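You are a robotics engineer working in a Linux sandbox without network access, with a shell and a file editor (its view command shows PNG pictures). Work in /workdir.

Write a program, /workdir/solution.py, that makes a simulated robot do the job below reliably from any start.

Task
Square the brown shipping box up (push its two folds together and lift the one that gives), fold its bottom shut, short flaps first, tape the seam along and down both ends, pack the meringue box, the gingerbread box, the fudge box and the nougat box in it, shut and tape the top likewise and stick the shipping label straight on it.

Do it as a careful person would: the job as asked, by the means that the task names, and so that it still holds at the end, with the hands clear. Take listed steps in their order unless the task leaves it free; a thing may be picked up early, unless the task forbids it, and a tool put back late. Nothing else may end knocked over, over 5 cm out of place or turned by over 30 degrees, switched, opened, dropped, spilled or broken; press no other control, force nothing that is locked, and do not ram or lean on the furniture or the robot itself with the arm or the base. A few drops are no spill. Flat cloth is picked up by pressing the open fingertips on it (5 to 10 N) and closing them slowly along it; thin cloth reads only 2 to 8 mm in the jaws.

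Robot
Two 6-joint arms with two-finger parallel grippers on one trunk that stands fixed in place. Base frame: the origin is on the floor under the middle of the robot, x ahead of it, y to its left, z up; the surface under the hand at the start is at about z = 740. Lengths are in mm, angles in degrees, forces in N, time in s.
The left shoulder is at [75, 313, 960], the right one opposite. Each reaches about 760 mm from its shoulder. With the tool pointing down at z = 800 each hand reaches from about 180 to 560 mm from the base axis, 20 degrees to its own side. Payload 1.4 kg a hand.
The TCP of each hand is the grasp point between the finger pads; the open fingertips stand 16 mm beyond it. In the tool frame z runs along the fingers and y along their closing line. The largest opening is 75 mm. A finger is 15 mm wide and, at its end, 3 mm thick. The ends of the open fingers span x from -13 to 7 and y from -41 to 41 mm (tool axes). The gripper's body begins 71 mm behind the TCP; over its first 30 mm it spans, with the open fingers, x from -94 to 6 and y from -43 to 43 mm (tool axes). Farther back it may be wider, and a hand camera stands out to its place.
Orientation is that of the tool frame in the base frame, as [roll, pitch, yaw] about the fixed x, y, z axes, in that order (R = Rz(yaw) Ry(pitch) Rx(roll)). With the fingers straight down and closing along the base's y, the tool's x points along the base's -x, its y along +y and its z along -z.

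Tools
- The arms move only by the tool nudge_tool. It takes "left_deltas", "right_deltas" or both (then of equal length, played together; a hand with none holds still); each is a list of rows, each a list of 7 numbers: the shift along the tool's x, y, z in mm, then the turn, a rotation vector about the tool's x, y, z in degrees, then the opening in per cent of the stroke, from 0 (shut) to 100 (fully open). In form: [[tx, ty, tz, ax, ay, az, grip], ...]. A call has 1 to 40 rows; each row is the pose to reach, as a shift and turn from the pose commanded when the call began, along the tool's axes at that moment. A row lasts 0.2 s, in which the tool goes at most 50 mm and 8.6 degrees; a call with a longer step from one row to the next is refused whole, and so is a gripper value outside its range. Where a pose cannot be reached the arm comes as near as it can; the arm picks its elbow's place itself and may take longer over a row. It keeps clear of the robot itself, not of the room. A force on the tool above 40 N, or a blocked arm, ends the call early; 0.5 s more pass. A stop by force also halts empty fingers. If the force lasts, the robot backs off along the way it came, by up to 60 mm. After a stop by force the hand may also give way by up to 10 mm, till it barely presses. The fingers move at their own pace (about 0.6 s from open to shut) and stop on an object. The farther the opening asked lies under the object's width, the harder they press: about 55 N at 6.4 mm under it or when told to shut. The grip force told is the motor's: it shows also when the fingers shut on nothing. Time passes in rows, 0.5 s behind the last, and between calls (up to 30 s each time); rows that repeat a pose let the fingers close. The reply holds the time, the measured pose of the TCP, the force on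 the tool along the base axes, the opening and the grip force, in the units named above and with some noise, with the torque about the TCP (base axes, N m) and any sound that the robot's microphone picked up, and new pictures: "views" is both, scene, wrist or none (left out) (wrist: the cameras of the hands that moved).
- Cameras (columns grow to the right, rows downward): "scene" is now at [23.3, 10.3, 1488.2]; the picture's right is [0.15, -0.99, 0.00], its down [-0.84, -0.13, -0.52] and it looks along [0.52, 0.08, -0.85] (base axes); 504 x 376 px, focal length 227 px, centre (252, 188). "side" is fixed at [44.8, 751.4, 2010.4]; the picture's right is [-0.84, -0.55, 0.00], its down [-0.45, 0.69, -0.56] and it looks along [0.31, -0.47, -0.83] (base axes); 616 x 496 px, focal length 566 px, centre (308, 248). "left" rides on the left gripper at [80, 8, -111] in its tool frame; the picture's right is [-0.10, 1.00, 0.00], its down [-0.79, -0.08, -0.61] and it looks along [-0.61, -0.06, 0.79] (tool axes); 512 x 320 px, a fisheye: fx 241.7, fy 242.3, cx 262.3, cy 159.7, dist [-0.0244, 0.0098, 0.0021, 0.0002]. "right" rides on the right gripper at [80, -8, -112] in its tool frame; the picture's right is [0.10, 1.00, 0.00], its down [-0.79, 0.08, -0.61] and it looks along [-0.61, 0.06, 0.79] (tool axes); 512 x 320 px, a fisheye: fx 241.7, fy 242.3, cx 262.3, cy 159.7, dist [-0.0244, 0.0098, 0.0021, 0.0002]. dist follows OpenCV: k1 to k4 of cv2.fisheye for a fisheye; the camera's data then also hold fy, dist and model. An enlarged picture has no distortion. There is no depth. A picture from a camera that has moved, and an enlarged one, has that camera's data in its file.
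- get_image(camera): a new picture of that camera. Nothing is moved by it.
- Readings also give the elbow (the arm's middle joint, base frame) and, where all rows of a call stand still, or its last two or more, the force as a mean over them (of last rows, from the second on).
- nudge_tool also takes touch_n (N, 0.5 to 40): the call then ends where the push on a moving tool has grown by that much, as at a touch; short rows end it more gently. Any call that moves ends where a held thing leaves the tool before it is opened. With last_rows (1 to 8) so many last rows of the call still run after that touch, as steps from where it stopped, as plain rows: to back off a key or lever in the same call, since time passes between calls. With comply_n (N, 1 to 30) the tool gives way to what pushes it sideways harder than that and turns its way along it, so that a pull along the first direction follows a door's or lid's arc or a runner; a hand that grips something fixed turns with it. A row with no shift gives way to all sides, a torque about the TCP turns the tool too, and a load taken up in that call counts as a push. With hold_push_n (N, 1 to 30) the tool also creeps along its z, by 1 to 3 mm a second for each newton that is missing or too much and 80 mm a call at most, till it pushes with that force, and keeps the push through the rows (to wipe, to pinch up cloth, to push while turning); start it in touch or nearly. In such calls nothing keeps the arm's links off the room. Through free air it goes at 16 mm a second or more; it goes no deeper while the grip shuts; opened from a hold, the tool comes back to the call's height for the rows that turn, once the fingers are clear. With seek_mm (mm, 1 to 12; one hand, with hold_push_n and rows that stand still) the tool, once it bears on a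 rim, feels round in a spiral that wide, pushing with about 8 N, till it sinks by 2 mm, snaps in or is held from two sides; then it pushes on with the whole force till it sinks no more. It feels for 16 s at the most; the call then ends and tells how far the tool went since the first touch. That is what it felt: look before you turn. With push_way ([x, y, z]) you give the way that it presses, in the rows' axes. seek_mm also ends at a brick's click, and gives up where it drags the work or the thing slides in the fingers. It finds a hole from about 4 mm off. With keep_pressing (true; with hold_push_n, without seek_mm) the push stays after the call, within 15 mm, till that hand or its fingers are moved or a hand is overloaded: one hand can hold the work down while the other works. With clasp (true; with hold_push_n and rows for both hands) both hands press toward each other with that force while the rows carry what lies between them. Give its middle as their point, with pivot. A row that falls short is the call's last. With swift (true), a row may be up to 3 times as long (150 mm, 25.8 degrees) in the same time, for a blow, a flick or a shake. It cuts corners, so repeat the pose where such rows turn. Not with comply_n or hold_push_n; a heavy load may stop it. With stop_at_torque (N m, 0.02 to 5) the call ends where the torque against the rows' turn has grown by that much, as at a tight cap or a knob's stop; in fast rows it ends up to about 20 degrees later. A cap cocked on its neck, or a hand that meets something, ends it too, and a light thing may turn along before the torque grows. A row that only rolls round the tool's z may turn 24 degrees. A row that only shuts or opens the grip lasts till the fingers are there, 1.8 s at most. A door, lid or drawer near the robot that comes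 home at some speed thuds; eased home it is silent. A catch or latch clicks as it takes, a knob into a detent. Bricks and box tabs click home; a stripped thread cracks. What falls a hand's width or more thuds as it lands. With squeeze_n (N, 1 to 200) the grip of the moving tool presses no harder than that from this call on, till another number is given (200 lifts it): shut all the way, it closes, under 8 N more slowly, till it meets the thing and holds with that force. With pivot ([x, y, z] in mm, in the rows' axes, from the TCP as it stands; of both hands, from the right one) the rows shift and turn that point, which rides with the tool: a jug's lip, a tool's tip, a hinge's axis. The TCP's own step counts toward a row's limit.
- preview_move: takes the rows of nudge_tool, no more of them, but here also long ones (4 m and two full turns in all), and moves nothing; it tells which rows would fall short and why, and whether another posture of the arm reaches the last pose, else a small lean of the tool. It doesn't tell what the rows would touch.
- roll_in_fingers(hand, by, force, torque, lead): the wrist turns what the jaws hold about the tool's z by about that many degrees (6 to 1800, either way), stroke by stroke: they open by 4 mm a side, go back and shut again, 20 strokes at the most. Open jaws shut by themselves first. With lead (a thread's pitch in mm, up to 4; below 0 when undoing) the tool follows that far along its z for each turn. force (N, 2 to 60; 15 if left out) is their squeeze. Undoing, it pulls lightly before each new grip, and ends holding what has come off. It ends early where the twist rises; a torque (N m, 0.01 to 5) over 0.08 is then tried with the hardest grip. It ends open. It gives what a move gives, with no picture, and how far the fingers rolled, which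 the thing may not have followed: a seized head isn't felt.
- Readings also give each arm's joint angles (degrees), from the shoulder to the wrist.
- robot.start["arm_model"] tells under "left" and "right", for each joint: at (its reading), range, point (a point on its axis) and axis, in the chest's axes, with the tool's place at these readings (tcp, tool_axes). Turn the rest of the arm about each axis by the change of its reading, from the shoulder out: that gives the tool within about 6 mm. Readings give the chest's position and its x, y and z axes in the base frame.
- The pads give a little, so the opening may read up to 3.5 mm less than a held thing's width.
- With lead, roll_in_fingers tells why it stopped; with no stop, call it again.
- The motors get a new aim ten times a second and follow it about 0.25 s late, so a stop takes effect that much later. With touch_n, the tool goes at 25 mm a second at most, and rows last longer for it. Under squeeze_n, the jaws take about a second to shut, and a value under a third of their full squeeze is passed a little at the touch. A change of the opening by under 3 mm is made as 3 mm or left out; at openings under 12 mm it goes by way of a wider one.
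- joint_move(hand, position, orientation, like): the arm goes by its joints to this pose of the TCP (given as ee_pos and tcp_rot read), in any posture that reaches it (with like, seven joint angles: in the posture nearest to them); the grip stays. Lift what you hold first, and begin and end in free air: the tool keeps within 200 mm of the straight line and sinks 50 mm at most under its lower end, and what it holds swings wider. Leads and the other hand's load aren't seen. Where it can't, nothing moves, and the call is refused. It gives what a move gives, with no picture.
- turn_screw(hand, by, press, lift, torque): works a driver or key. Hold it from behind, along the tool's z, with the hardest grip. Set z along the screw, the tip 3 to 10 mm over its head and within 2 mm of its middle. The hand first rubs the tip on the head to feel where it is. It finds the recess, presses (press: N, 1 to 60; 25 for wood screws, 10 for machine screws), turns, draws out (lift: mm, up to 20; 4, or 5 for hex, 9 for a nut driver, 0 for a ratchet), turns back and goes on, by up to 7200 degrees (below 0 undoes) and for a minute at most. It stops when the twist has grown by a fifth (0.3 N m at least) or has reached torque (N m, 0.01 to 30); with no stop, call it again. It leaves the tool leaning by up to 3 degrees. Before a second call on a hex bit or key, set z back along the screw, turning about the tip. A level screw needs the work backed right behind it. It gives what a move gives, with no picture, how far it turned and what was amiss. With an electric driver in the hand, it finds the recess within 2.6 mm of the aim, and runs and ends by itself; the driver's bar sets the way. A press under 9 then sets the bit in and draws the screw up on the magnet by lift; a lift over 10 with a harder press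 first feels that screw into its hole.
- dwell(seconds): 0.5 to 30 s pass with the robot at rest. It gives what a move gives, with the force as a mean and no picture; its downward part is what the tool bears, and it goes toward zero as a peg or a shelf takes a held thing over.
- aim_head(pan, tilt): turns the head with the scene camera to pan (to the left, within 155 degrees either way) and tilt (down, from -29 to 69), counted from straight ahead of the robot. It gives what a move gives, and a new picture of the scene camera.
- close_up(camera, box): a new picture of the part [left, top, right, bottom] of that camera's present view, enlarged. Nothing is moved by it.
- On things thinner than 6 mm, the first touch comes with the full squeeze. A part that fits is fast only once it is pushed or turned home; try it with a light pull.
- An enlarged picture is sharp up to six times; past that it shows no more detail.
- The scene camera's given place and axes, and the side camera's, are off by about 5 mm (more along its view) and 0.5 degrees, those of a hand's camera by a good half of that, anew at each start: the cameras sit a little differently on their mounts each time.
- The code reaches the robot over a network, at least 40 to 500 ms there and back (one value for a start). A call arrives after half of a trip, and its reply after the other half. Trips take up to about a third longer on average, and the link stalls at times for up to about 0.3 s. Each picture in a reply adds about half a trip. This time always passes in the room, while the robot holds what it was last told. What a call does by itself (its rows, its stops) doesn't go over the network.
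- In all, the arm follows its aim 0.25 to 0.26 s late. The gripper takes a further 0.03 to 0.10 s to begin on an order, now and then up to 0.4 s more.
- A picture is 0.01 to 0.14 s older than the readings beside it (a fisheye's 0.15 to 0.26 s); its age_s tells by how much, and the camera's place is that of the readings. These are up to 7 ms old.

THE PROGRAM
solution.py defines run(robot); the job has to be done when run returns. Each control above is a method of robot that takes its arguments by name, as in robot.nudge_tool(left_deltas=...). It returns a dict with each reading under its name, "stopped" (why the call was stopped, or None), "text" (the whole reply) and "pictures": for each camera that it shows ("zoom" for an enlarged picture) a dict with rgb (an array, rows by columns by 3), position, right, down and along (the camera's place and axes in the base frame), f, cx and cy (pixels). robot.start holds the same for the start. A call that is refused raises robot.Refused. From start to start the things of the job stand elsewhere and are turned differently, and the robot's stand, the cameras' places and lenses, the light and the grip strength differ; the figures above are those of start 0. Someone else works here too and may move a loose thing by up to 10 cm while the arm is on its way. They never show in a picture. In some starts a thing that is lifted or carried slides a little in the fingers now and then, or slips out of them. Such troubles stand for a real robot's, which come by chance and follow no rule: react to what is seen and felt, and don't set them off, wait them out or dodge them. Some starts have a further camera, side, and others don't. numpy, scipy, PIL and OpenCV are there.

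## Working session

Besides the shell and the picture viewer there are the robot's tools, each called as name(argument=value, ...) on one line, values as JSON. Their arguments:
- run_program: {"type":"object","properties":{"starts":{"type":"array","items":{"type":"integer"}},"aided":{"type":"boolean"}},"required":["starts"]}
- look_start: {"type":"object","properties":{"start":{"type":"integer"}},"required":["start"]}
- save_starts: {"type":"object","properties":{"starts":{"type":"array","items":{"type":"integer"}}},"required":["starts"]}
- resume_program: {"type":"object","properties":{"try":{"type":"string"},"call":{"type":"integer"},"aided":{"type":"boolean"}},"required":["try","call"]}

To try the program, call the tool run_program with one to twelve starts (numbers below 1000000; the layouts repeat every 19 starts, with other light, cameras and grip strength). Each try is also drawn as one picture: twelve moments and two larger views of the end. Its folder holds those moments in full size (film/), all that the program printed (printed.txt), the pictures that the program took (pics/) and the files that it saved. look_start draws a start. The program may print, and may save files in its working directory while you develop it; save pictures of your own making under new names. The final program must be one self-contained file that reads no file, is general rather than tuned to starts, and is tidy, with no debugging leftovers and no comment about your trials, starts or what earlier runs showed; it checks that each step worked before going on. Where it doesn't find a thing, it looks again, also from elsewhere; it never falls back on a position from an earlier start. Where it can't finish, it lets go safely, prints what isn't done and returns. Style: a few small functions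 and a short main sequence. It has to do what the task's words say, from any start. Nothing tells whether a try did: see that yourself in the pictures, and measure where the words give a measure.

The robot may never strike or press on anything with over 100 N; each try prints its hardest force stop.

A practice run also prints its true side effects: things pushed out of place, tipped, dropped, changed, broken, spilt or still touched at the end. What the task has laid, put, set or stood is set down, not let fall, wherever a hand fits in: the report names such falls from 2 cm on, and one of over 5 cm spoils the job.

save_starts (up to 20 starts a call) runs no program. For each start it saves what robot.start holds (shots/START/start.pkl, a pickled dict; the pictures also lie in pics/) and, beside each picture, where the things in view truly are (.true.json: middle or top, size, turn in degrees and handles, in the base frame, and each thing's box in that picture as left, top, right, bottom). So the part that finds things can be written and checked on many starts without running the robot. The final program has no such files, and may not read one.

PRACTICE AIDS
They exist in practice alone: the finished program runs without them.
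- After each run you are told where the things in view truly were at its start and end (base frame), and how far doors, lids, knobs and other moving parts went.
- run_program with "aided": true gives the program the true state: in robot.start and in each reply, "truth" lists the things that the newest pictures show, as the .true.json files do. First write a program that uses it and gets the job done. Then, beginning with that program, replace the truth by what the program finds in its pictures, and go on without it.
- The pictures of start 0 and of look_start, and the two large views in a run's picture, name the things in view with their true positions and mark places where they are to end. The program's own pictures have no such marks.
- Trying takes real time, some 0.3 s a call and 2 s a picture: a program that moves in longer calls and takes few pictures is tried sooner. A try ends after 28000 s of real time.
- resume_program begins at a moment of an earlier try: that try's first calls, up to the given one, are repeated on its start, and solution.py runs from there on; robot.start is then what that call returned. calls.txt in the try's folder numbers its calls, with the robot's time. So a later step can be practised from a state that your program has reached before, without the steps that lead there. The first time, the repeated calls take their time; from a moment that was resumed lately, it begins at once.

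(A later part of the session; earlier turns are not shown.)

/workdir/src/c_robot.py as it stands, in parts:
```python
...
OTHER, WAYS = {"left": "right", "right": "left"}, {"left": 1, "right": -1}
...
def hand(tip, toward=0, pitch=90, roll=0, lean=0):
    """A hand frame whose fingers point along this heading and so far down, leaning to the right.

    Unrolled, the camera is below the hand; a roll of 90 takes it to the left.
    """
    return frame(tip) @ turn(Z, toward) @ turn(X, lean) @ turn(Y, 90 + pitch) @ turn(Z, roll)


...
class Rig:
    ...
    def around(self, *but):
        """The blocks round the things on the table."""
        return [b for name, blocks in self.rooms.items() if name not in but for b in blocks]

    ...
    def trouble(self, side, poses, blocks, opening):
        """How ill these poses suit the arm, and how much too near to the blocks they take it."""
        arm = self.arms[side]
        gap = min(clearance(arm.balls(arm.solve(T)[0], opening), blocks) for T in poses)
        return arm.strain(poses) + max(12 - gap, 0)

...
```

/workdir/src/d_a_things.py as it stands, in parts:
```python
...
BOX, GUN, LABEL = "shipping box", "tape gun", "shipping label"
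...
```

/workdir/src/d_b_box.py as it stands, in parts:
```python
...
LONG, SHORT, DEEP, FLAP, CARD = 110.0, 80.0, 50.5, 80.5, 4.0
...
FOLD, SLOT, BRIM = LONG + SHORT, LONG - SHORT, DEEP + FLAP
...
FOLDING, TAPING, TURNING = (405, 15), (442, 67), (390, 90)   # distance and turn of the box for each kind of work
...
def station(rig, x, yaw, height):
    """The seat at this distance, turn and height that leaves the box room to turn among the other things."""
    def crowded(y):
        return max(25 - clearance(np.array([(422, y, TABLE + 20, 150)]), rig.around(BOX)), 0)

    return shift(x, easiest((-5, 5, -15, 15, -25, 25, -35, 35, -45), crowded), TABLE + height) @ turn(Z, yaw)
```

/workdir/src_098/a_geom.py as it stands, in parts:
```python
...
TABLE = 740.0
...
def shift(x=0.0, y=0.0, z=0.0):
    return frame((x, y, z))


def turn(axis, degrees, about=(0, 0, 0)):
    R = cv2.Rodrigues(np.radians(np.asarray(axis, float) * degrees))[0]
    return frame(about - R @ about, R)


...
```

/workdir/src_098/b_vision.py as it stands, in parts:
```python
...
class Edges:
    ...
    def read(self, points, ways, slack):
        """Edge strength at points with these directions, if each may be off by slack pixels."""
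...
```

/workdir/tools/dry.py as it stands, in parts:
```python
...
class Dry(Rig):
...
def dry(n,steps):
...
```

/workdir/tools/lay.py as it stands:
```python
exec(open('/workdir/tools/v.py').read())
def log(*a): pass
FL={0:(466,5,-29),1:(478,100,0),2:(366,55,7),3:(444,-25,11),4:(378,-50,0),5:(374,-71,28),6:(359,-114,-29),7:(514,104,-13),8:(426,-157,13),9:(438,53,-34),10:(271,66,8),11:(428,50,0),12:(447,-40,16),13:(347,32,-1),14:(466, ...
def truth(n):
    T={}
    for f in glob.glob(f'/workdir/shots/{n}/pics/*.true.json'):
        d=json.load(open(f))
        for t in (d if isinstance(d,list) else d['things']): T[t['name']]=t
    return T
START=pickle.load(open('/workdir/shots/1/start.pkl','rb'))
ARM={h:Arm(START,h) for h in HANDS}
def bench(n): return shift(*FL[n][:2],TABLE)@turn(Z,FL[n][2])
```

```bash
cd /workdir && cat src/d_b_box.py src/m_main.py; cat tools/dry.py; cat /tmp/s2.py; cat d.sh
```

```text
# ---------------------------------------------------------------- the box

# The box's frame: x along the seam, y across it, z out of the end that is worked on.
LONG, SHORT, DEEP, FLAP, CARD = 110.0, 80.0, 50.5, 80.5, 4.0
LID = DEEP + CARD / 2                                 # how far a shut end lies from the middle


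def walls(skew=90):
    """The frames of front, right, back and left wall (y inward), with their half widths."""
    lean = SHORT * np.array([cos(skew), sin(skew), 0])
    return [(frame(-lean), LONG), (shift(LONG) @ turn(Z, skew), SHORT),
            (frame(lean) @ turn(Z, 180), LONG), (shift(-LONG) @ turn(Z, 180 + skew), SHORT)]


def flap_frame(wall, fold, end=1, skew=90):
    """The frame at a flap's crease: z toward its free edge, y out of its inner face."""
    W, _ = walls(skew)[wall]
    return W @ turn(Y, 90 - 90 * end) @ shift(0, -CARD / 2, DEEP - CARD * (wall % 2)) @ turn(X, -fold)


def flap_block(wall, fold, end=1, skew=90):
    half = walls()[wall][1] - CARD
    return block(flap_frame(wall, fold, end, skew), (-half, -CARD / 2, 0), (half, CARD / 2, FLAP))


def box_blocks(near=(0,) * 4, far=(0,) * 4, skew=90):
    """The box's panels, with the flaps of its two ends folded by these angles."""
    panels = [block(W, (-half, -CARD, -DEEP + CARD * (i % 2)), (half, 0, DEEP - CARD * (i % 2)))
              for i, (W, half) in enumerate(walls(skew))]
    return panels + [flap_block(i, folds[i], end, skew) for end, folds in ((1, near), (-1, far)) for i in range(4)]


# A bench frame lies on the table under the lying box: x away from the robot, y toward the left fold.
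# A seat is a level frame at the standing box's middle: y along the seam, x away from the robot.
FOLD, SLOT, BRIM = LONG + SHORT, LONG - SHORT, DEEP + FLAP
STANDING = aim((0, 0, 0), Z, -Y)
FOLDING, TAPING, TURNING = (405, 15), (442, 67), (390, 90)   # distance and turn of the box for each kind of work
# How the four flaps of an end may stand.
OPEN, TUCKED, HALF, CREASED, SHUT = (0,) * 4, (0, 81, 0, 81), (0, 86, 48, 86), (44, 88, 52, 88), (90,) * 4
LOPSIDED = (0, 81, 0, 0), (0, 0, 0, 81)


def box_shape(T, level, upper=OPEN, lower=OPEN, skew=90):
    """The box as a shape; its patches are the panels that have the colour of card, which its floor hasn't."""
    solids = placed(T, box_blocks(upper, lower, skew))
    return Shape(block_edges(solids), solids, solids[:8] if lower == SHUT else solids, level)


def lying(skew):
    return box_shape(aim((0, SHORT * (1 - cos(skew)), CARD + SHORT * sin(skew)), -X, -Y), 0, skew=skew)


def standing(upper, lower, skew=90):
    return box_shape(STANDING, LID if lower == SHUT else BRIM, upper, lower, skew)


def silhouette(picture, blocks):
    """Where blocks show in a picture, at a quarter of its size."""
    mask = np.zeros(np.array(picture["rgb"].shape[:2]) // 4, np.float32)
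    for T, half in blocks:
        corners = np.clip(project(picture, at(T, CORNERS * half)), -5000, 5000) - 1.5
        cv2.fillConvexPoly(mask, cv2.convexHull(corners.astype(np.int32)), 1, shift=2)
    return mask


def floor(picture):
    """A block that covers what shows in front of the table's edge."""
    like = (np.abs(tints(picture, GRID[100:-100:5, :110]) - table_tint(picture)) < (0.06, 0.06, 0.25)).all(2).mean(0)
    return block(np.eye(4), (100, -900, TABLE - 1), (GRID[0, np.argmax(like > 0.3), 0] + 6, 900, TABLE))


def card_map(rig, picture):
    """At a quarter of a picture's size: 1 where it shows card, -1 where it doesn't, 0 where that can't be told."""
    seen = 1 - silhouette(picture, rig.blocks() + [floor(rig.camera)])
    light = np.log(cv2.resize(picture["rgb"], seen.shape[::-1], interpolation=cv2.INTER_AREA) + np.float32(1))
    table = table_tint(rig.camera)
    warmth, shade = light[..., 0] - light[..., 2] - table[0] + table[1], np.maximum(table[2] - light.mean(2) - 0.35, 0)
    return np.float32(np.clip((warmth + 0.22 * shade - 0.08) / 0.025, -1, 1) * (warmth < 0.3) * seen)


def cover_card(picture, card, shape, T):
    """Slide a shape over the table to where it covers most card and least else; returns that amount and its pose."""
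    for reach in (45, 10):
        mask, middle = silhouette(picture, placed(T, shape.patches)), T[:3, 3]
        _, cover, _, step = cv2.minMaxLoc(cv2.matchTemplate(np.pad(card, reach), mask, cv2.TM_CCORR))
        pixels = (project(picture, middle + np.array([X, Y])) - project(picture, middle)).T
        T = shift(*np.linalg.solve(pixels, 4 * (np.array(step) - reach))) @ T
    return cover, T


def search(rig, shapes):
    """Look for the box near its last place, then all over the table.

    Returns the key of the shape that it has, its pose and the edges of the picture that shows it.
    """
    place = rig.places.get(BOX, shift(400, 0, TABLE))
    for radius, turns in ((215, 2), (420, 6), (215, 1)):
        picture = rig.look((*place[:2, 3], TABLE + 70), radius)
        edges, card, found = Edges(picture), card_map(rig, picture), []
        for key, shape in shapes.items():
            guesses = (shift(z=TABLE + shape.level - place[2, 3]) @ place @ turn(Z, 8 * i) for i in range(-turns, turns + 1))
            T = max((cover_card(picture, card, shape, T) for T in guesses), key=lambda cover: cover[0])[1]
            T, fit = locate(edges, shape.lines, T, (12, 12, 0, 0, 0, 10), shape.solids, rig.blocks())
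            covered = card * silhouette(picture, placed(T, shape.patches))
            found.append((covered.sum(), covered.sum() / (np.abs(covered).sum() + 1), fit, key, T))
        most = max(1, *(cover for cover, *_ in found))
        _, pure, fit, key, T = max(found, key=lambda f: f[0] / most + f[2])
        log("search", key, T[:3, 3], round(heading(T[:3, 0]), 1), round(fit, 2), round(pure, 2), " ".join("%s:%.2f" % (f[3], f[0] / most + f[2]) for f in sorted(found, key=lambda f: -f[0] / most - f[2])[:3]))
        if radius < 300 and fit > 0.28 and pure > 0.3 and np.linalg.norm((T - place)[:2, 3]) < 70:
            return key, T, edges
        place = T
    raise Miss("the box can't be made out")


def find_lying(rig, skews):
    """The bench frame of the lying box, and which of these angles its walls make."""
    skew, bench, _ = search(rig, {skew: lying(skew) for skew in skews})
    return rig.remember(BOX, bench, lying(skew)), skew


def flap_angle(rig, edges, seat, wall, upper, lower):
    """How far one of the upper flaps is folded."""
    def seen(angle):
        solids = placed(seat @ STANDING, box_blocks(upper[:wall] + (angle,) + upper[wall + 1:], lower))
        lines, blocks = block_edges(solids[4 + wall:5 + wall]), solids + rig.blocks()
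        return shown(edges, lines[4:], blocks) * (0.3 + shown(edges, lines[0:3:2], blocks))

    return max((angle for angle in range(-12, 94, 3) if abs(angle - upper[wall]) < 46), key=seen)


def find_box(rig, lower, *uppers):
    """The seat of the standing box whose upper flaps stand about as in one of these ways, and their true angles."""
    upper, guess, edges = search(rig, {upper: standing(upper, lower) for upper in uppers})
    loose = {SHUT: (), HALF: (0, 2), CREASED: (0, 2)}.get(upper, range(4))
    upper = tuple(flap_angle(rig, edges, guess, wall, upper, lower) if wall in loose else upper[wall] for wall in range(4))
    shapes = [standing(upper, lower, skew) for skew in (90, 86, 94, 98)]
    seat, fit, shape = max(((*locate(edges, shape.lines, guess, (6, 6, 0, 0, 0, 5), shape.solids, rig.blocks()), shape)
                            for shape in shapes), key=lambda found: found[1])
    log("flaps", upper, seat[:3, 3], round(heading(seat[:3, 0]), 1), round(fit, 2))
    return rig.remember(BOX, seat, shape, [box_room(upper)]), upper


def box_room(upper=OPEN):
    top = DEEP + CARD + FLAP * cos(min(upper))
    return block(np.eye(4), (-SHORT - CARD, -LONG - CARD, -BRIM), (SHORT + CARD, LONG + CARD, top))


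def station(rig, x, yaw, height):
    """The seat at this distance, turn and height that leaves the box room to turn among the other things."""
    def crowded(y):
        return max(25 - clearance(np.array([(422, y, TABLE + 20, 150)]), rig.around(BOX)), 0)

    return shift(x, easiest((-5, 5, -15, 15, -25, 25, -35, 35, -45), crowded), TABLE + height) @ turn(Z, yaw)

# ---------------------------------------------------------------- the job

def look_round(rig):
    """Park the arms, learn the head's height over the table from the flat box, and find the things."""
    for side in HANDS:
        rig.anchor(side)
    rig.swing(dict.fromkeys(HANDS, PARKED))
    rig.camera = rig.note(rig.robot.aim_head(pan=0, tilt=55))["pictures"]["scene"]
    bench, _ = find_lying(rig, (3,))
    shape = lying(2)
    seen, _ = locate(Edges(rig.look(bench[:3, 3], 165)), shape.lines, bench, (12, 12, 18, 1, 1, 1), shape.solids, rig.blocks())
    rig.camera_error = shift(z=TABLE - seen[2, 3]) @ rig.camera_error
    log("camera z", TABLE - seen[2, 3])
    pictures = survey(rig)
    for name in SHAPES:
        if not pick_out(rig, name, pictures):
            find(rig, name)


def closing(end, lower):
    return [(f"fold the {end}'s short flaps", fold_short, lower), (f"fold the {end}'s long flaps", fold_long, lower),
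            (f"tape the {end}", tape, lower), ("put the tape gun back", put_gun)]


STEPS = [("find the things", look_round), *((f"calibrate the {side} arm", calibrate, side) for side in HANDS),
         ("square the box up", square_up), ("stand it bottom up", stand_up), *closing("bottom", OPEN),
         ("turn the box over", turn_over), *((f"pack the {name}", pack, name) for name in SWEETS),
         *closing("top", SHUT), ("take the label", take_label), ("stick the label on", stick_label)]


TRIES = 4


def attempt(rig, step, *arguments):
    """Try a step up to four times, with the hands drawn back in between; returns what went wrong last, if it failed."""
    for _ in range(TRIES):
        try:
            step(rig, *arguments)
            return None
        except (Miss, rig.robot.Refused) as miss:
            log("MISS", step.__name__, miss)
            trouble = str(miss)
        if step is not Rig.withdraw:
            attempt(rig, Rig.withdraw)
    return trouble


def run(robot):
    rig = Rig(robot)
    for i, (name, step, *arguments) in enumerate(STEPS):
        trouble = attempt(rig, step, *arguments)
        if trouble:
            if GUN in (arm.thing for arm in rig.arms.values()):
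                attempt(rig, put_gun)
            print(f"Stopped, because {trouble}. Not done:", "; ".join(name for name, *_ in STEPS[i:]))
            return
exec(open('/workdir/tools/lay.py').read())
import collections,inspect,os
GUNS={6:(389,-410,18),7:(387,-248,20),8:(486,-410,-6),9:(413,-232,-4),12:(420,-330,0),17:(505,-290,0)}
for n in range(114,124):
    s,r,z,w,q=pickle.load(open(f'/workdir/runs/085_start{n}/out.pkl','rb'))
    if n%19 in GUNS:
        G=locate(Edges(z[2]),SHAPES[GUN].lines,spot(z[2],SHAPES[GUN])[0][0],(8,8,0,0,0,8),SHAPES[GUN].solids)[0];GUNS[n%19]=(*G[:2,3],heading(G[:3,0]))
EASEL=670
def layout(n):
    T=truth(n);L={}
    for k in SWEETS: L[k]=shift(*T[k]['centre'][:2],TABLE)@turn(Z,T[k]['yaw'])
    L[LABEL]=shift(*T[LABEL]['centre'])@turn(Z,T[LABEL]['yaw']+90)
    g=GUNS.get(n) or (*T['red tape gun']['handles'][0][:2],T['red tape gun']['yaw'])
    L[GUN]=shift(*g[:2],TABLE+29)@turn(Z,g[2]);return L
def dev(*a): pass
def unreach(*a): pass
def check(*a): pass
def confirm(rig,name,*a): return rig.places[name]
def find(rig,name): return rig.places[name]
def find_lying(rig,skews):
    if skews==SKEWS: return rig.places[BOX],(90 if rig.erected else 3)
    if skews[0]==55: rig.erected=True
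    return rig.places[BOX],skews[0]
def search(rig,shapes): return (OPEN if OPEN in shapes else 96),rig.places[BOX],None
def find_box(rig,lower,*ups):
    upper=ups[0] if len(ups)!=2 or ups[0]==SHUT else ups[1] if ups[1] in(HALF,CREASED) else ups[0]
    S=rig.places[BOX]@shift(z=TABLE+(LID if lower==SHUT else BRIM)-rig.places[BOX][2,3])
    return rig.remember(BOX,S,None,[box_room(upper)]),upper
def see_gun(rig,side): return rig.pose(side)@inv(rig.arms[side].grasp)
def tape_gaps(rig,*a):
    rig.tg=getattr(rig,'tg',0)+(rig.step[1:5]=='turn');return 20*(rig.step[1:5]=='turn' and rig.tg>1)
def label_shows(rig,g,s): return g,0.7
class Dry(Rig):
    def __init__(s,n):
        s.robot=type('R',(),{'start':START});Rig.__init__(s,s.robot);s.erected=False;s.worst={};s.step='';s.notes=[]
        for a in s.arms.values(): a.read=a.goal=a.told=PARKED.copy()
        for k,T in layout(n).items(): s.remember(k,T,SHAPES[k])
        s.remember(BOX,bench(n),lying(3))
    def rest(s,*a): pass
    def take_up(s): pass
    def settle(s,*a): pass
    def bear(s,p,f): s.move(p);return dict.fromkeys(p,np.eye(4))
    def touch(s,p): s.move(p);return dict.fromkeys(p,1)
    def grip(s,o,squeeze=0):
        for h,v in o.items(): s.arms[h].grip=v/.75
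    def bad(s,k,v,lim):
        if v<lim:
            f=[f for f in inspect.stack(0) if 'src/' in f.filename and 'c_robot' not in f.filename][0]
            key=(s.step,k)
            if v<s.worst.get(key,(99,))[0]: s.worst[key]=(v,f'{f.function}:{f.lineno}')
    def play(s,commands,**o):
        for i in range(len(next(iter(commands.values())))):
            for h in commands: s.arms[h].read=QS[h].pop(0)
            B={h:a.balls(a.read) for h,a in s.arms.items()}
            for h in commands:
                a=s.arms[h];b=B[h]
                for k,bl in s.rooms.items():
                    if k not in(BOX,a.thing,s.target) or 0: s.bad(h[0]+'-'+k[:3],clearance(b,bl),6)
                s.bad(h[0]+'-easel',clearance(b,[block(shift(EASEL,0,TABLE)@turn(Y,30),(0,-450,0),(300,450,300))]),0)
                s.bad(h[0]+'-trunk',a.leeway(a.read),5)
                s.bad(h[0]+'-limit',np.minimum(a.read-a.limits[0],a.limits[1]-a.read).min(),2)
                s.bad(h[0]+'-table',(b[:,2]-b[:,3])[:len(b)-len(a.held)].min()-TABLE,-16)
            l,r=(B[h][:len(B[h])-len(s.arms[h].held)] for h in HANDS)
            s.bad('arms',(np.linalg.norm(l[:,None,:3]-r[:,:3],axis=2)-l[:,3:]-r[:,3]).min(),10)
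        for h in commands: s.arms[h].told=commands[h][-1]
QS={h:[] for h in HANDS};RIG=[None]
_cmd,_solve=Arm.command,Arm.solve
def command(a,q):
    QS['left' if a is RIG[0].arms['left'] else 'right'].append(q);return _cmd(a,q)
Arm.command=command
def unreach(side,miss,*q):
    RIG[0].bad('reach',-miss,-1)
def log(*a):
    if not isinstance(a[0],str): return
    if a[0] in('room','terms') and len(RIG[0].notes)<4: RIG[0].notes.append(' '.join(map(str,a[1:])))
    if a[0]=='easiest' and a[-1]>float(os.environ.get('E',12)): RIG[0].notes.append('%s %s %.0f'%(RIG[0].step,*a[2:]))
def dry(n,steps):
    g=RIG[0]=Dry(n)
    for i,(name,step,*a) in enumerate(STEPS):
        if i<3 or i>max(steps): continue
        g.step='%d%s'%(i,step.__name__[:6]);g.target={pack:a and a[0],take_label:LABEL,tape:GUN,put_gun:GUN}.get(step)
        if i in steps: step(g,*a)
        else:
            if step==square_up: g.remember(BOX,g.places[BOX]@shift(y=-146),lying(90))
            elif step==pack: g.rooms.pop(a[0])
            elif step!=put_gun: g.remember(BOX,station(g,*(TAPING if step in(fold_long,tape,turn_over) else FOLDING),BRIM if i<9 else LID),None,[box_room()])
    return g
if __name__=='__main__' and len(sys.argv)>1:
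    for n in eval(sys.argv[1]):
        g=dry(n,eval(sys.argv[2]) if len(sys.argv)>2 else range(30))
        print(n,'; '.join(f'{s} {k} {v:.0f} {w}' for (s,k),(v,w) in g.worst.items()),g.notes or '',flush=True)
import sys;sys.argv=['x']
exec(open('/workdir/tools/dry.py').read())
def P(seat,along,height,gap,w,side): return shift(z=TABLE+height-seat[2,3])@seat@turn(Z,-90)@shift(along)@turn(X,-90*WAYS[side])@hand((0,0,SHORT+CARD+1+gap),*w)
for n in (2,4,6,9,10):
    g=RIG[0]=Dry(n)
    print(n)
    for x,yaw in ((402,94),(385,90),(385,96)):
        spot=station(g,x,yaw,BRIM);seat=station(g,*TAPING,BRIM)
        G=[(seat,0,215,35),(seat,0,162,0),(spot,-22,94,0),(spot,-22,94,14),(spot,-65,179,0),(spot,10,86,0),(spot,10,91,14),(spot,10,160,35)]
        print(' ',x,yaw,[[round(g.trouble(h,[P(*a,(t*w,61,0,l*w),h) for a in G],g.around(BOX),0)) for t,l in((15,10),(26,8),(26,11),(40,8),(40,11),(55,8))] for h,w in WAYS.items()],
          [(a,p,round(g.arms['left'].strain([pinching(shift(10,0,-78)@spot,(0,a,p),0,15,55),pinching(shift(10,0,-78)@spot,(0,a,p))]))) for a,p in((25,62),(25,55),(45,62),(45,55),(5,62))])
#!/bin/bash
cd /workdir; python3 tools/dry.py 'range(0,19,2)' "$1" > /tmp/d0.txt 2>&1 &  python3 tools/dry.py 'range(1,19,2)' "$1" > /tmp/d1.txt 2>&1; wait; cat /tmp/d0.txt /tmp/d1.txt | sort -n | cut -c1-900
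```

```bash
cd /workdir && cat > /tmp/s3.py <<'EOF'
import sys;A=sys.argv[1];sys.argv=['x']
exec(open('/workdir/tools/dry.py').read())
def P(seat,along,height,gap,w,side): return shift(z=TABLE+height-seat[2,3])@seat@turn(Z,-90)@shift(along)@turn(X,-90*WAYS[side])@hand((0,0,SHORT+CARD+1+gap),*w)
for n in eval(A):
    g=RIG[0]=Dry(n)
    out=[]
    for x,yaw in ((390,90),(400,80),(410,70)):
        spot=station(g,x,yaw,BRIM);seat=station(g,*TAPING,BRIM)
        G=[(seat,0,215,35),(seat,0,162,0),(spot,-22,94,0),(spot,-22,94,14),(spot,-58,179,0),(spot,17,86,0),(spot,17,91,14),(spot,17,160,35)]
        r=[]
        for h,w in WAYS.items():
            o=[(t*w,p,0,l*w) for t in(-30,-10,10,25,40,55) for p,l in((62,7),(66,9),(118,7),(112,7))]
            c=sorted((round(g.trouble(h,[P(*a,v,h) for a in G],g.around(BOX),0)),v[0],v[1],v[3]) for v in o)
            r.append(c[:2])
        out.append(f'{x},{spot[1,3]:.0f},{yaw}: {r}')
    print(n,' | '.join(out),flush=True)
EOF
time (python3 /tmp/s3.py 'range(0,19,2)' > /tmp/a0 & python3 /tmp/s3.py 'range(1,19,2)' > /tmp/a1; wait); cat /tmp/a0 /tmp/a1 | sort -n; nproc
```

```text
0 390,-5,90: [[(0, 25, 62, 7), (0, 25, 66, 9)], [(6, -10, 66, -9), (10, -25, 66, -9)]] | 400,-5,80: [[(0, 25, 62, 7), (0, 25, 66, 9)], [(0, 30, 112, -7), (4, 30, 118, -7)]] | 410,-5,70: [[(0, 25, 62, 7), (0, 25, 66, 9)], [(0, 30, 112, -7), (0, 30, 118, -7)]]
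1 390,15,90: [[(0, 25, 62, 7), (4, 10, 66, 9)], [(8, -10, 66, -9), (9, -25, 66, -9)]] | 400,15,80: [[(0, 25, 62, 7), (4, 10, 66, 9)], [(0, 30, 112, -7), (0, 30, 118, -7)]] | 410,15,70: [[(0, 25, 62, 7), (4, 10, 66, 9)], [(0, 30, 112, -7), (0, 30, 118, -7)]]
2 390,-5,90: [[(0, 25, 62, 7), (0, 25, 66, 9)], [(14, -10, 66, -9), (18, -25, 66, -9)]] | 400,-5,80: [[(0, 25, 62, 7), (0, 25, 66, 9)], [(0, 30, 112, -7), (4, 30, 118, -7)]] | 410,-5,70: [[(0, 25, 62, 7), (0, 25, 66, 9)], [(0, 30, 112, -7), (0, 30, 118, -7)]]
3 390,-5,90: [[(0, 25, 62, 7), (0, 40, 62, 7)], [(0, -25, 62, -7), (0, -25, 66, -9)]] | 400,-5,80: [[(5, 40, 62, 7), (9, 25, 62, 7)], [(0, 30, 112, -7), (2, -25, 66, -9)]] | 410,-5,70: [[(3, 40, 62, 7), (7, 25, 66, 9)], [(0, 30, 112, -7), (0, 30, 118, -7)]]
4 390,-5,90: [[(19, 25, 62, 7), (20, 10, 66, 9)], [(0, -25, 62, -7), (0, -25, 66, -9)]] | 400,-5,80: [[(37, 10, 66, 9), (40, 10, 62, 7)], [(0, 30, 112, -7), (2, -25, 66, -9)]] | 410,-5,70: [[(32, 10, 66, 9), (35, 10, 62, 7)], [(0, 30, 112, -7), (0, 30, 118, -7)]]
5 390,-5,90: [[(0, 25, 62, 7), (0, 25, 66, 9)], [(0, -25, 62, -7), (0, -25, 66, -9)]] | 400,-5,80: [[(19, 40, 62, 7), (20, 10, 66, 9)], [(0, 30, 112, -7), (2, -25, 66, -9)]] | 410,-5,70: [[(37, 10, 66, 9), (40, -10, 62, 7)], [(0, 30, 112, -7), (0, 30, 118, -7)]]
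6 390,-35,90: [[(0, 25, 62, 7), (0, 25, 66, 9)], [(0, -40, 66, -9), (0, -25, 62, -7)]] | 400,-35,80: [[(18, 10, 62, 7), (19, 10, 66, 9)], [(0, -40, 66, -9), (1, -40, 62, -7)]] | 410,-35,70: [[(36, 10, 66, 9), (38, -10, 66, 9)], [(0, 30, 112, -7), (0, 30, 118, -7)]]
7 390,15,90: [[(0, 25, 62, 7), (4, 10, 66, 9)], [(0, -25, 62, -7), (0, -25, 66, -9)]] | 400,15,80: [[(0, 25, 62, 7), (4, 10, 66, 9)], [(0, 30, 112, -7), (0, 30, 118, -7)]] | 410,15,70: [[(0, 25, 62, 7), (4, 10, 66, 9)], [(0, 30, 112, -7), (0, 30, 118, -7)]]
8 390,-35,90: [[(0, 25, 62, 7), (0, 25, 66, 9)], [(0, -40, 66, -9), (0, -25, 62, -7)]] | 400,-35,80: [[(0, 25, 62, 7), (0, 25, 66, 9)], [(0, -40, 66, -9), (1, -40, 62, -7)]] | 410,-35,70: [[(0, 25, 62, 7), (0, 25, 66, 9)], [(0, 30, 112, -7), (0, 30, 118, -7)]]
9 390,-5,90: [[(0, 25, 62, 7), (0, 25, 66, 9)], [(6, -10, 66, -9), (10, -25, 66, -9)]] | 400,-5,80: [[(0, 25, 62, 7), (0, 25, 66, 9)], [(0, 30, 112, -7), (4, 30, 118, -7)]] | 410,-5,70: [[(0, 25, 62, 7), (0, 25, 66, 9)], [(0, 30, 112, -7), (0, 30, 118, -7)]]
10 390,-5,90: [[(0, 25, 62, 7), (0, 25, 66, 9)], [(14, -10, 66, -9), (16, -25, 62, -7)]] | 400,-5,80: [[(0, 25, 62, 7), (0, 25, 66, 9)], [(0, 30, 112, -7), (4, 30, 118, -7)]] | 410,-5,70: [[(0, 25, 62, 7), (0, 25, 66, 9)], [(0, 30, 112, -7), (0, 30, 118, -7)]]
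11 390,-5,90: [[(0, 25, 62, 7), (0, 25, 66, 9)], [(14, -10, 66, -9), (18, -25, 66, -9)]] | 400,-5,80: [[(0, 25, 62, 7), (0, 25, 66, 9)], [(0, 30, 112, -7), (4, 30, 118, -7)]] | 410,-5,70: [[(0, 25, 62, 7), (0, 25, 66, 9)], [(0, 30, 112, -7), (0, 30, 118, -7)]]
12 390,-5,90: [[(0, 25, 62, 7), (0, 25, 66, 9)], [(0, -25, 62, -7), (0, -25, 66, -9)]] | 400,-5,80: [[(20, 40, 62, 7), (25, 25, 62, 7)], [(0, 30, 112, -7), (2, -25, 66, -9)]] | 410,-5,70: [[(29, 10, 66, 9), (30, 40, 62, 7)], [(0, 30, 112, -7), (0, 30, 118, -7)]]
13 390,-5,90: [[(0, 25, 62, 7), (0, 40, 62, 7)], [(5, -10, 66, -9), (8, -25, 66, -9)]] | 400,-5,80: [[(8, 40, 62, 7), (11, 25, 62, 7)], [(0, 30, 112, -7), (4, 30, 118, -7)]] | 410,-5,70: [[(7, 25, 66, 9), (7, 40, 62, 7)], [(0, 30, 112, -7), (0, 30, 118, -7)]]
14 390,-5,90: [[(0, 25, 62, 7), (0, 25, 66, 9)], [(0, -25, 62, -7), (2, -25, 66, -9)]] | 400,-5,80: [[(0, 25, 62, 7), (0, 40, 62, 7)], [(0, 30, 112, -7), (2, -25, 66, -9)]] | 410,-5,70: [[(4, 40, 62, 7), (7, 25, 66, 9)], [(0, 30, 112, -7), (0, 30, 118, -7)]]
15 390,-5,90: [[(0, 25, 62, 7), (0, 25, 66, 9)], [(14, -10, 66, -9), (18, -25, 66, -9)]] | 400,-5,80: [[(0, 25, 62, 7), (0, 25, 66, 9)], [(0, 30, 112, -7), (4, 30, 118, -7)]] | 410,-5,70: [[(0, 25, 62, 7), (0, 25, 66, 9)], [(0, 30, 112, -7), (0, 30, 118, -7)]]
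16 390,-5,90: [[(19, 25, 62, 7), (20, 10, 66, 9)], [(0, -25, 62, -7), (0, -25, 66, -9)]] | 400,-5,80: [[(37, 10, 66, 9), (40, 10, 62, 7)], [(0, 30, 112, -7), (2, -25, 66, -9)]] | 410,-5,70: [[(32, 10, 66, 9), (35, 10, 62, 7)], [(0, 30, 112, -7), (0, 30, 118, -7)]]
17 390,-15,90: [[(5, 10, 66, 9), (5, 25, 66, 9)], [(0, -25, 62, -7), (0, -25, 66, -9)]] | 400,-15,80: [[(0, 25, 62, 7), (0, 25, 66, 9)], [(0, 30, 112, -7), (1, -40, 66, -9)]] | 410,-15,70: [[(0, 25, 62, 7), (0, 25, 66, 9)], [(0, 30, 112, -7), (0, 30, 118, -7)]]
18 390,-5,90: [[(0, 25, 62, 7), (0, 25, 66, 9)], [(14, -10, 66, -9), (18, -25, 66, -9)]] | 400,-5,80: [[(0, 25, 62, 7), (0, 25, 66, 9)], [(0, 30, 112, -7), (4, 30, 118, -7)]] | 410,-5,70: [[(0, 25, 62, 7), (0, 25, 66, 9)], [(0, 30, 112, -7), (0, 30, 118, -7)]]
2
real	0m12.144s
user	0m22.697s
sys	0m0.447s
```

```bash
cd /workdir && cat > /tmp/s4.py <<'EOF'
import sys;A=sys.argv[1];sys.argv=['x']
exec(open('/workdir/tools/dry.py').read())
def P(seat,along,height,gap,w,side): return shift(z=TABLE+height-seat[2,3])@seat@turn(Z,-90)@shift(along)@turn(X,-90*WAYS[side])@hand((0,0,SHORT+CARD+1+gap),*w)
for n in eval(A):
    g=RIG[0]=Dry(n)
    out=[]
    for t,p,l in ((22,62,7),(22,64,7)):
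      res=[]
      for x in (375,390,405):
       for yaw in (85,90,96):
        for y in range(-55,46,10):
          spot=shift(x,y,TABLE+BRIM)@turn(Z,yaw)
          G=[(spot,-22,94,0),(spot,-22,94,12),(spot,-58,179,0),(spot,17,86,0),(spot,17,91,12),(spot,17,160,35)]
          r=[round(g.trouble(h,[P(*a,(t*w,p,0,l*w),h) for a in G],g.around(BOX),0)) for h,w in WAYS.items()]
          res.append((sum(r),abs(x-390)+abs(yaw-90)*3,x,y,yaw,r))
      res.sort();out.append([r[2:] for r in res[:2]]+[[r[2:] for r in res if r[1]==0][0]])
    print(n,*out,flush=True)
EOF
time (python3 /tmp/s4.py '[0,2,4,5,6,10]' > /tmp/a0 & python3 /tmp/s4.py '[1,11,12,13,16,17,18]' > /tmp/a1; wait); cat /tmp/a0 /tmp/a1 | sort -n
```

```text
0 [(405, -55, 90, [0, 0]), (405, -45, 90, [0, 0]), (390, -35, 90, [1, 0])] [(390, -35, 90, [0, 0]), (390, -55, 85, [0, 0]), (390, -35, 90, [0, 0])]
1 [(405, -55, 90, [0, 0]), (405, -45, 90, [0, 0]), (390, -35, 90, [1, 0])] [(390, -55, 85, [0, 0]), (405, -55, 90, [0, 0]), (390, -55, 90, [1, 0])]
2 [(375, -55, 85, [0, 11]), (405, 45, 96, [2, 12]), (390, -25, 90, [0, 18])] [(375, -55, 85, [0, 14]), (390, 45, 96, [2, 14]), (390, -35, 90, [0, 20])]
4 [(390, 35, 96, [4, 0]), (390, 45, 96, [4, 0]), (390, -45, 90, [4, 1])] [(375, -35, 90, [4, 0]), (390, 45, 96, [4, 0]), (390, -45, 90, [7, 1])]
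5 [(390, -25, 90, [0, 0]), (390, -15, 90, [0, 0]), (390, -25, 90, [0, 0])] [(390, 35, 90, [0, 0]), (405, -5, 90, [0, 0]), (390, 35, 90, [0, 0])]
6 [(390, -25, 90, [0, 0]), (390, -15, 90, [0, 0]), (390, -25, 90, [0, 0])] [(390, -35, 90, [0, 0]), (390, -25, 90, [0, 0]), (390, -35, 90, [0, 0])]
10 [(405, 45, 96, [0, 0]), (390, 35, 90, [0, 1]), (390, 35, 90, [0, 1])] [(390, 35, 90, [0, 0]), (405, 35, 96, [0, 0]), (390, 35, 90, [0, 0])]
11 [(390, 45, 90, [0, 2]), (375, 35, 90, [0, 5]), (390, 45, 90, [0, 2])] [(390, 45, 90, [0, 3]), (375, 35, 90, [0, 4]), (390, 45, 90, [0, 3])]
12 [(390, -25, 90, [0, 0]), (390, -15, 90, [0, 0]), (390, -25, 90, [0, 0])] [(390, -55, 85, [0, 0]), (405, -55, 90, [0, 0]), (390, -55, 90, [1, 0])]
13 [(390, 5, 90, [2, 0]), (375, 5, 90, [1, 2]), (390, 5, 90, [2, 0])] [(375, 5, 90, [0, 0]), (375, 15, 90, [0, 1]), (390, 5, 90, [6, 0])]
16 [(390, -45, 90, [4, 0]), (390, 35, 96, [4, 0]), (390, -45, 90, [4, 0])] [(375, -35, 90, [4, 0]), (390, 45, 96, [4, 0]), (390, -45, 90, [7, 0])]
17 [(390, 25, 90, [0, 0]), (405, -5, 90, [0, 0]), (390, 25, 90, [0, 0])] [(405, 35, 90, [0, 0]), (405, 45, 90, [0, 0]), (390, 15, 90, [1, 0])]
18 [(405, 45, 96, [1, 5]), (390, 45, 90, [0, 9]), (390, 45, 90, [0, 9])] [(405, 45, 96, [0, 5]), (390, 45, 90, [1, 9]), (390, 45, 90, [1, 9])]
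real	0m16.931s
user	0m30.883s
sys	0m0.408s
```

```bash
cd /workdir && cat src/d_a_things.py src/j_pack.py
```

```text
# ---------------------------------------------------------------- finding things

# A shape has edges, blocks that fill it, patches of colour, and the height of its frame when it lies about.
Shape = namedtuple("Shape", "lines solids patches level")
# Tints as they differ from the table's.
RED, GREEN, YELLOW, BLUE = (0.55, 0.05, -0.55), (-0.26, -0.1, -0.6), (0.17, -0.42, -0.35), (-0.26, 0.32, -0.55)
WHITE, DARK = (-0.13, 0.18, 0.35), (-0.14, 0.19, -0.95)

GRID = np.stack(np.meshgrid(np.arange(130, 850, 2.0), np.arange(-800, 800, 2.0), TABLE), -1)[:, :, 0]

BOX, GUN, LABEL = "shipping box", "tape gun", "shipping label"
SWEETS = {"meringue box": ((100, 50, 42), RED), "gingerbread box": ((105, 48, 34), GREEN),
          "fudge box": ((75, 45, 30), YELLOW), "nougat box": ((80, 40, 28), BLUE)}
# The gun's frame lies in the middle of its handle: x toward the roller, z up as it lies on the table.
ROLL, ROLLER = np.array([121.0, 24, 0]), np.array([229.0, -34, 0])


def oblong(x, y, z=0):
    return outline(np.array([(x, y, z), (-x, y, z), (-x, -y, z), (x, -y, z)], float))


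def ring(middle, radius, count=24):
    return outline(np.array([middle + radius * level(360 * i / count) for i in range(count)]))


def sweet_shape(size, colour):
    """A coloured box with a white label; its frame lies under its middle."""
    x, y, z = np.multiply(size, (0.5, 0.5, 1))
    solid = [block(np.eye(4), (-x, -y, 0), (x, y, z))]
    return Shape(block_edges(solid), solid, [(colour, oblong(x - 2, y - 2, z)), (WHITE, oblong(x - 12, y - 11, z))], 0)


def gun_shape():
    handle = [block(np.eye(4), (-64, -11, -16), (64, 11, 16))]
    drums = [block(frame(middle) @ turn(Z, angle), (-0.9 * radius, -0.37 * radius, -24), (0.9 * radius, 0.37 * radius, 24))
             for middle, radius in ((ROLL, 54), (ROLLER, 12)) for angle in (0, 45, 90, 135)]
    plate, top = [block(np.eye(4), (150, -36, -29), (225, 0, 20))], ROLL + 24 * Z
    lines = block_edges(handle) + ring(top, 54) + ring(top, 38) + ring(ROLL - 24 * Z, 54) + ring(ROLLER + 25 * Z, 12, 8)
    patches = [(RED, oblong(55, 4, 16)), (RED, ring(top, 28)), (YELLOW, ring(top, 46))]
    return Shape(lines, handle + drums + plate, patches, 29)


def label_shape():
    """The label on its feeder; its frame has x toward its top, away from the end that overhangs."""
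    rim = [(np.array([-20, y, 0]), np.array([70, y, 0])) for y in (-48, 48)] + [(np.array([66, -40, 0]), np.array([66, 40, 0]))]
    return Shape(oblong(57, 38), [block(np.eye(4), (-34, -59, -75), (86, 59, -0.5))],
                 [(WHITE, oblong(51, 33)), (DARK, rim)], 75)


SHAPES = {LABEL: label_shape(), GUN: gun_shape(), **{name: sweet_shape(*sweet) for name, sweet in SWEETS.items()}}


def table_tint(picture):
    return np.nanmedian(tints(picture, GRID[100:-100:5, 60:260:5]), (0, 1))


def spot(picture, shape):
    """The three level poses at which a shape's patches best match a picture's colours, with how well (0 to 1)."""
    usual, layers = table_tint(picture), []
    for colour, lines in shape.patches:
        points = dotted(lines, 4)[0]
        off = (tints(picture, GRID + (shape.level + points[0, 2]) * Z) - usual - colour) / (0.15, 0.15, 0.45)
        layers.append((np.pad(np.nan_to_num(np.exp(-(off ** 2).sum(2) / 2)), 110).astype(np.float32), points))
    rows, columns = GRID.shape[:2]
    scores = np.ones((48, rows, columns), np.float32)
    for i, score in enumerate(scores):
        for likeness, points in layers:
            cells = np.rint(at(turn(Z, 7.5 * i), points[::2]) / 2).astype(int) + 110
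            score *= sum(likeness[v:v + rows, u:u + columns] for u, v, _ in cells) / len(cells)
    found = []
    for _ in range(3):
        i, v, u = np.unravel_index(scores.argmax(), scores.shape)
        found.append((frame(GRID[v, u] + shape.level * Z) @ turn(Z, 7.5 * i), scores[i, v, u] ** (1 / len(layers))))
        scores[:, max(v - 20, 0):v + 20, max(u - 20, 0):u + 20] = 0
    return found


def middle(T, shape):
    """The middle of a shape and a radius that takes it in."""
    ends = at(T, np.reshape(shape.lines, (-1, 3)))
    low, high = ends.min(0), ends.max(0)
    return (low + high) / 2, np.linalg.norm(high - low) / 2


def survey(rig):
    return [rig.look((450, y, TABLE), 290) for y in (380, -400, 0)]


def pick_out(rig, name, pictures):
    """Note where these pictures show a thing best; False if none shows it."""
    shape, things, sightings = SHAPES[name], rig.around(name), [(0.27, None)]
    for picture in pictures:
        edges, others = Edges(picture), things + rig.blocks() * int(picture["position"][0] < 100)
        for guess, match in spot(picture, shape):
            if match > max(score for score, _ in sightings) and not hidden(picture, at(guess, [20 * Z]), things)[0]:
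                T, fit = locate(edges, shape.lines, guess, (8, 8, 0, 0, 0, 8), shape.solids, others)
                sightings.append((match * fit * (fit > 0.6), T))
    score, T = max(sightings, key=lambda sighting: sighting[0])
    if T is not None:
        log("found", name, T[:3, 3], round(heading(T[:3, 0]), 1), round(score, 2))
        rig.remember(name, T, shape)
    return T is not None


def find(rig, name):
    """Look for a thing round its last place and then all over the table, from the head and from the parked hands."""
    point, radius = middle(rig.places.get(name, shift(400, 0, TABLE)), SHAPES[name])
    check(any(pick_out(rig, name, [rig.look(point, radius + 100, side)]) for side in (None, HANDS[int(point[1] < 0)]))
          or pick_out(rig, name, survey(rig))
          or pick_out(rig, name, [rig.look((450, 440 * way, TABLE), 290, side) for side, way in WAYS.items()]),
          f"the {name} is nowhere to be seen")
    return rig.places[name]


def confirm(rig, name, side=None):
    """With the hands on their way, check from the head or from a hand that a thing is still there; returns how it shows."""
    place, shape = rig.places[name], rig.shapes[name]
    point, radius = middle(place, shape)
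    rig.rest()
    edges, others = Edges(rig.look(point, radius + 30, side)), [] if side else rig.blocks()
    (N, near), (T, far) = (locate(edges, shape.lines, place, (mm, mm, 0, 0, 0, mm / 2), shape.solids, others) for mm in (5, 40))
    log("confirm", name, (inv(place) @ N)[:2, 3], round(near, 2), (inv(place) @ T)[:2, 3], round(far, 2))
    check(near > max(0.22 if name == BOX else 0.42, 0.8 * far), f"the {name} isn't where it was")
    return N

# ---------------------------------------------------------------- packing

# Each hand packs two things side by side in the half of the box that is farther from it.
BERTHS = (("left", 38), ("left", -38), ("right", 38), ("right", -38))
FLOOR = 2 * CARD - LID                                # the height of the box's floor in its seat


def take_sweet(rig, name, side):
    """Pick a sweet box up by its long sides, with the hand slanting along it."""
    (length, width, height), _ = SWEETS[name]

    def grasp(pitch, lean=0, end=0):
        return turn(Z, end) @ hand((length / 2 - 34, 0, max(height - 19, 12 + abs(lean) / 5)), 0, pitch, lean=lean)

    def trouble(way):
        poses = [shift(z=z) @ rig.places[name] @ grasp(*way) for z in (0, 30, 60, 90)]
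        return rig.trouble(side, poses, rig.around(name), width + 24) + abs(way[1]) / 3

    way = easiest([(pitch, lean, end) for pitch in (57, 63, 51, 70, 45, 78, 39, 86)
                   for lean in (0, 10, -10, 20, -20) for end in (0, 180)], trouble)
    rig.grip({side: width + 24})
    rig.travel({side: shift(z=90) @ rig.places[name] @ grasp(*way)})
    T = confirm(rig, name, side) @ grasp(*way)
    rig.move({side: shift(z=32) @ T}, 100)
    rig.settle(side)
    rig.move({side: T}, 50)
    rig.settle(side)
    rig.grip({side: 0}, squeeze=22)
    rig.rest()
    dev(rig, "grip %.1f" % rig.opening(side))
    check(abs(rig.opening(side) - width) < 6, f"the fingers missed the {name}")
    rig.arms[side].hold(name, grasp(way[0]), [(x, 0, height / 2, 30) for x in (-28, 0, 28)])
    del rig.rooms[name]
    rig.taken = T
    rig.move({side: shift(z=90) @ T}, 100)


def put_back(rig, name, side):
    """Set a held sweet box down where it was taken, to take it anew."""
    rig.travel({side: shift(z=90) @ rig.taken})
    rig.move({side: shift(z=25) @ rig.taken}, 100)
    rig.settle(side)
    rig.move({side: rig.taken}, 25)
    rig.grip({side: rig.opening(side) + 24})
    rig.arms[side].hold()
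    rig.move({side: shift(z=90) @ rig.taken}, 100)
    rig.park()


def stow(rig, name, seat, side, row):
    """Set a held sweet box down in its berth; the slanting hand only just fits in."""
    (length, width, _), _ = SWEETS[name]
    base, arm = seat @ turn(Z, -90 * WAYS[side]), rig.arms[side]
    pitch = np.clip(-np.degrees(np.arcsin(arm.grasp[2, 2])), 53, 63)
    ends = at(hand((0, 0, 0), 0, pitch) @ inv(arm.grasp), [(-length / 2, 0, 0), (length / 2, 0, 0)])

    def pose(height, back=0, slant=0):
        tip = (68 - 1.1 * (pitch - 57) - back, row, height + 3 - ends[:, 2].min())
        T = base @ hand(tip, 0, pitch, lean=8 * np.sign(row))
        return turn(np.cross(T[:3, 3] - arm.pivots[0], Z) * (1, 1, 0) / 450, slant, T[:3, 3]) @ T

    slant = easiest((0, 5, 10, 15, 20), lambda slant: arm.strain(pose(BRIM + 20, 20, slant)))
    way = [pose(BRIM + 20, 20, slant), pose(BRIM - 45, 4, slant / 3), pose(BRIM - 110), pose(FLOOR + 12)]
    rig.travel({side: way[0]})
    confirm(rig, BOX)
    for T in way:
        rig.move({side: T}, 60)
        rig.settle(side)
        dev(rig, "in")
    rig.move({side: pose(FLOOR - 2)}, 25)
    rig.rest()
    high = rig.pose(side)[2, 3] - pose(FLOOR)[2, 3]
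    dev(rig, "down! %.1f" % high)
    landed = abs(rig.opening(side) - width) < 6 and high < 15
    if landed:
        rig.grip({side: width + 9})
        arm.hold()
    rig.move({side: way[2::-1]}, 80)
    check(landed, f"the {name} didn't get down to the box's floor")


def pack(rig, name):
    for side in HANDS:
        if rig.arms[side].thing == name:
            put_back(rig, name, side)
    seat, _ = bring_box(rig, FOLDING, SHUT, OPEN)
    y = find(rig, name)[1, 3]
    berth = max(rig.berths, key=lambda berth: WAYS[berth[0]] * y)
    take_sweet(rig, name, berth[0])
    stow(rig, name, seat, *berth)
    rig.berths.remove(berth)
    rig.park()
```

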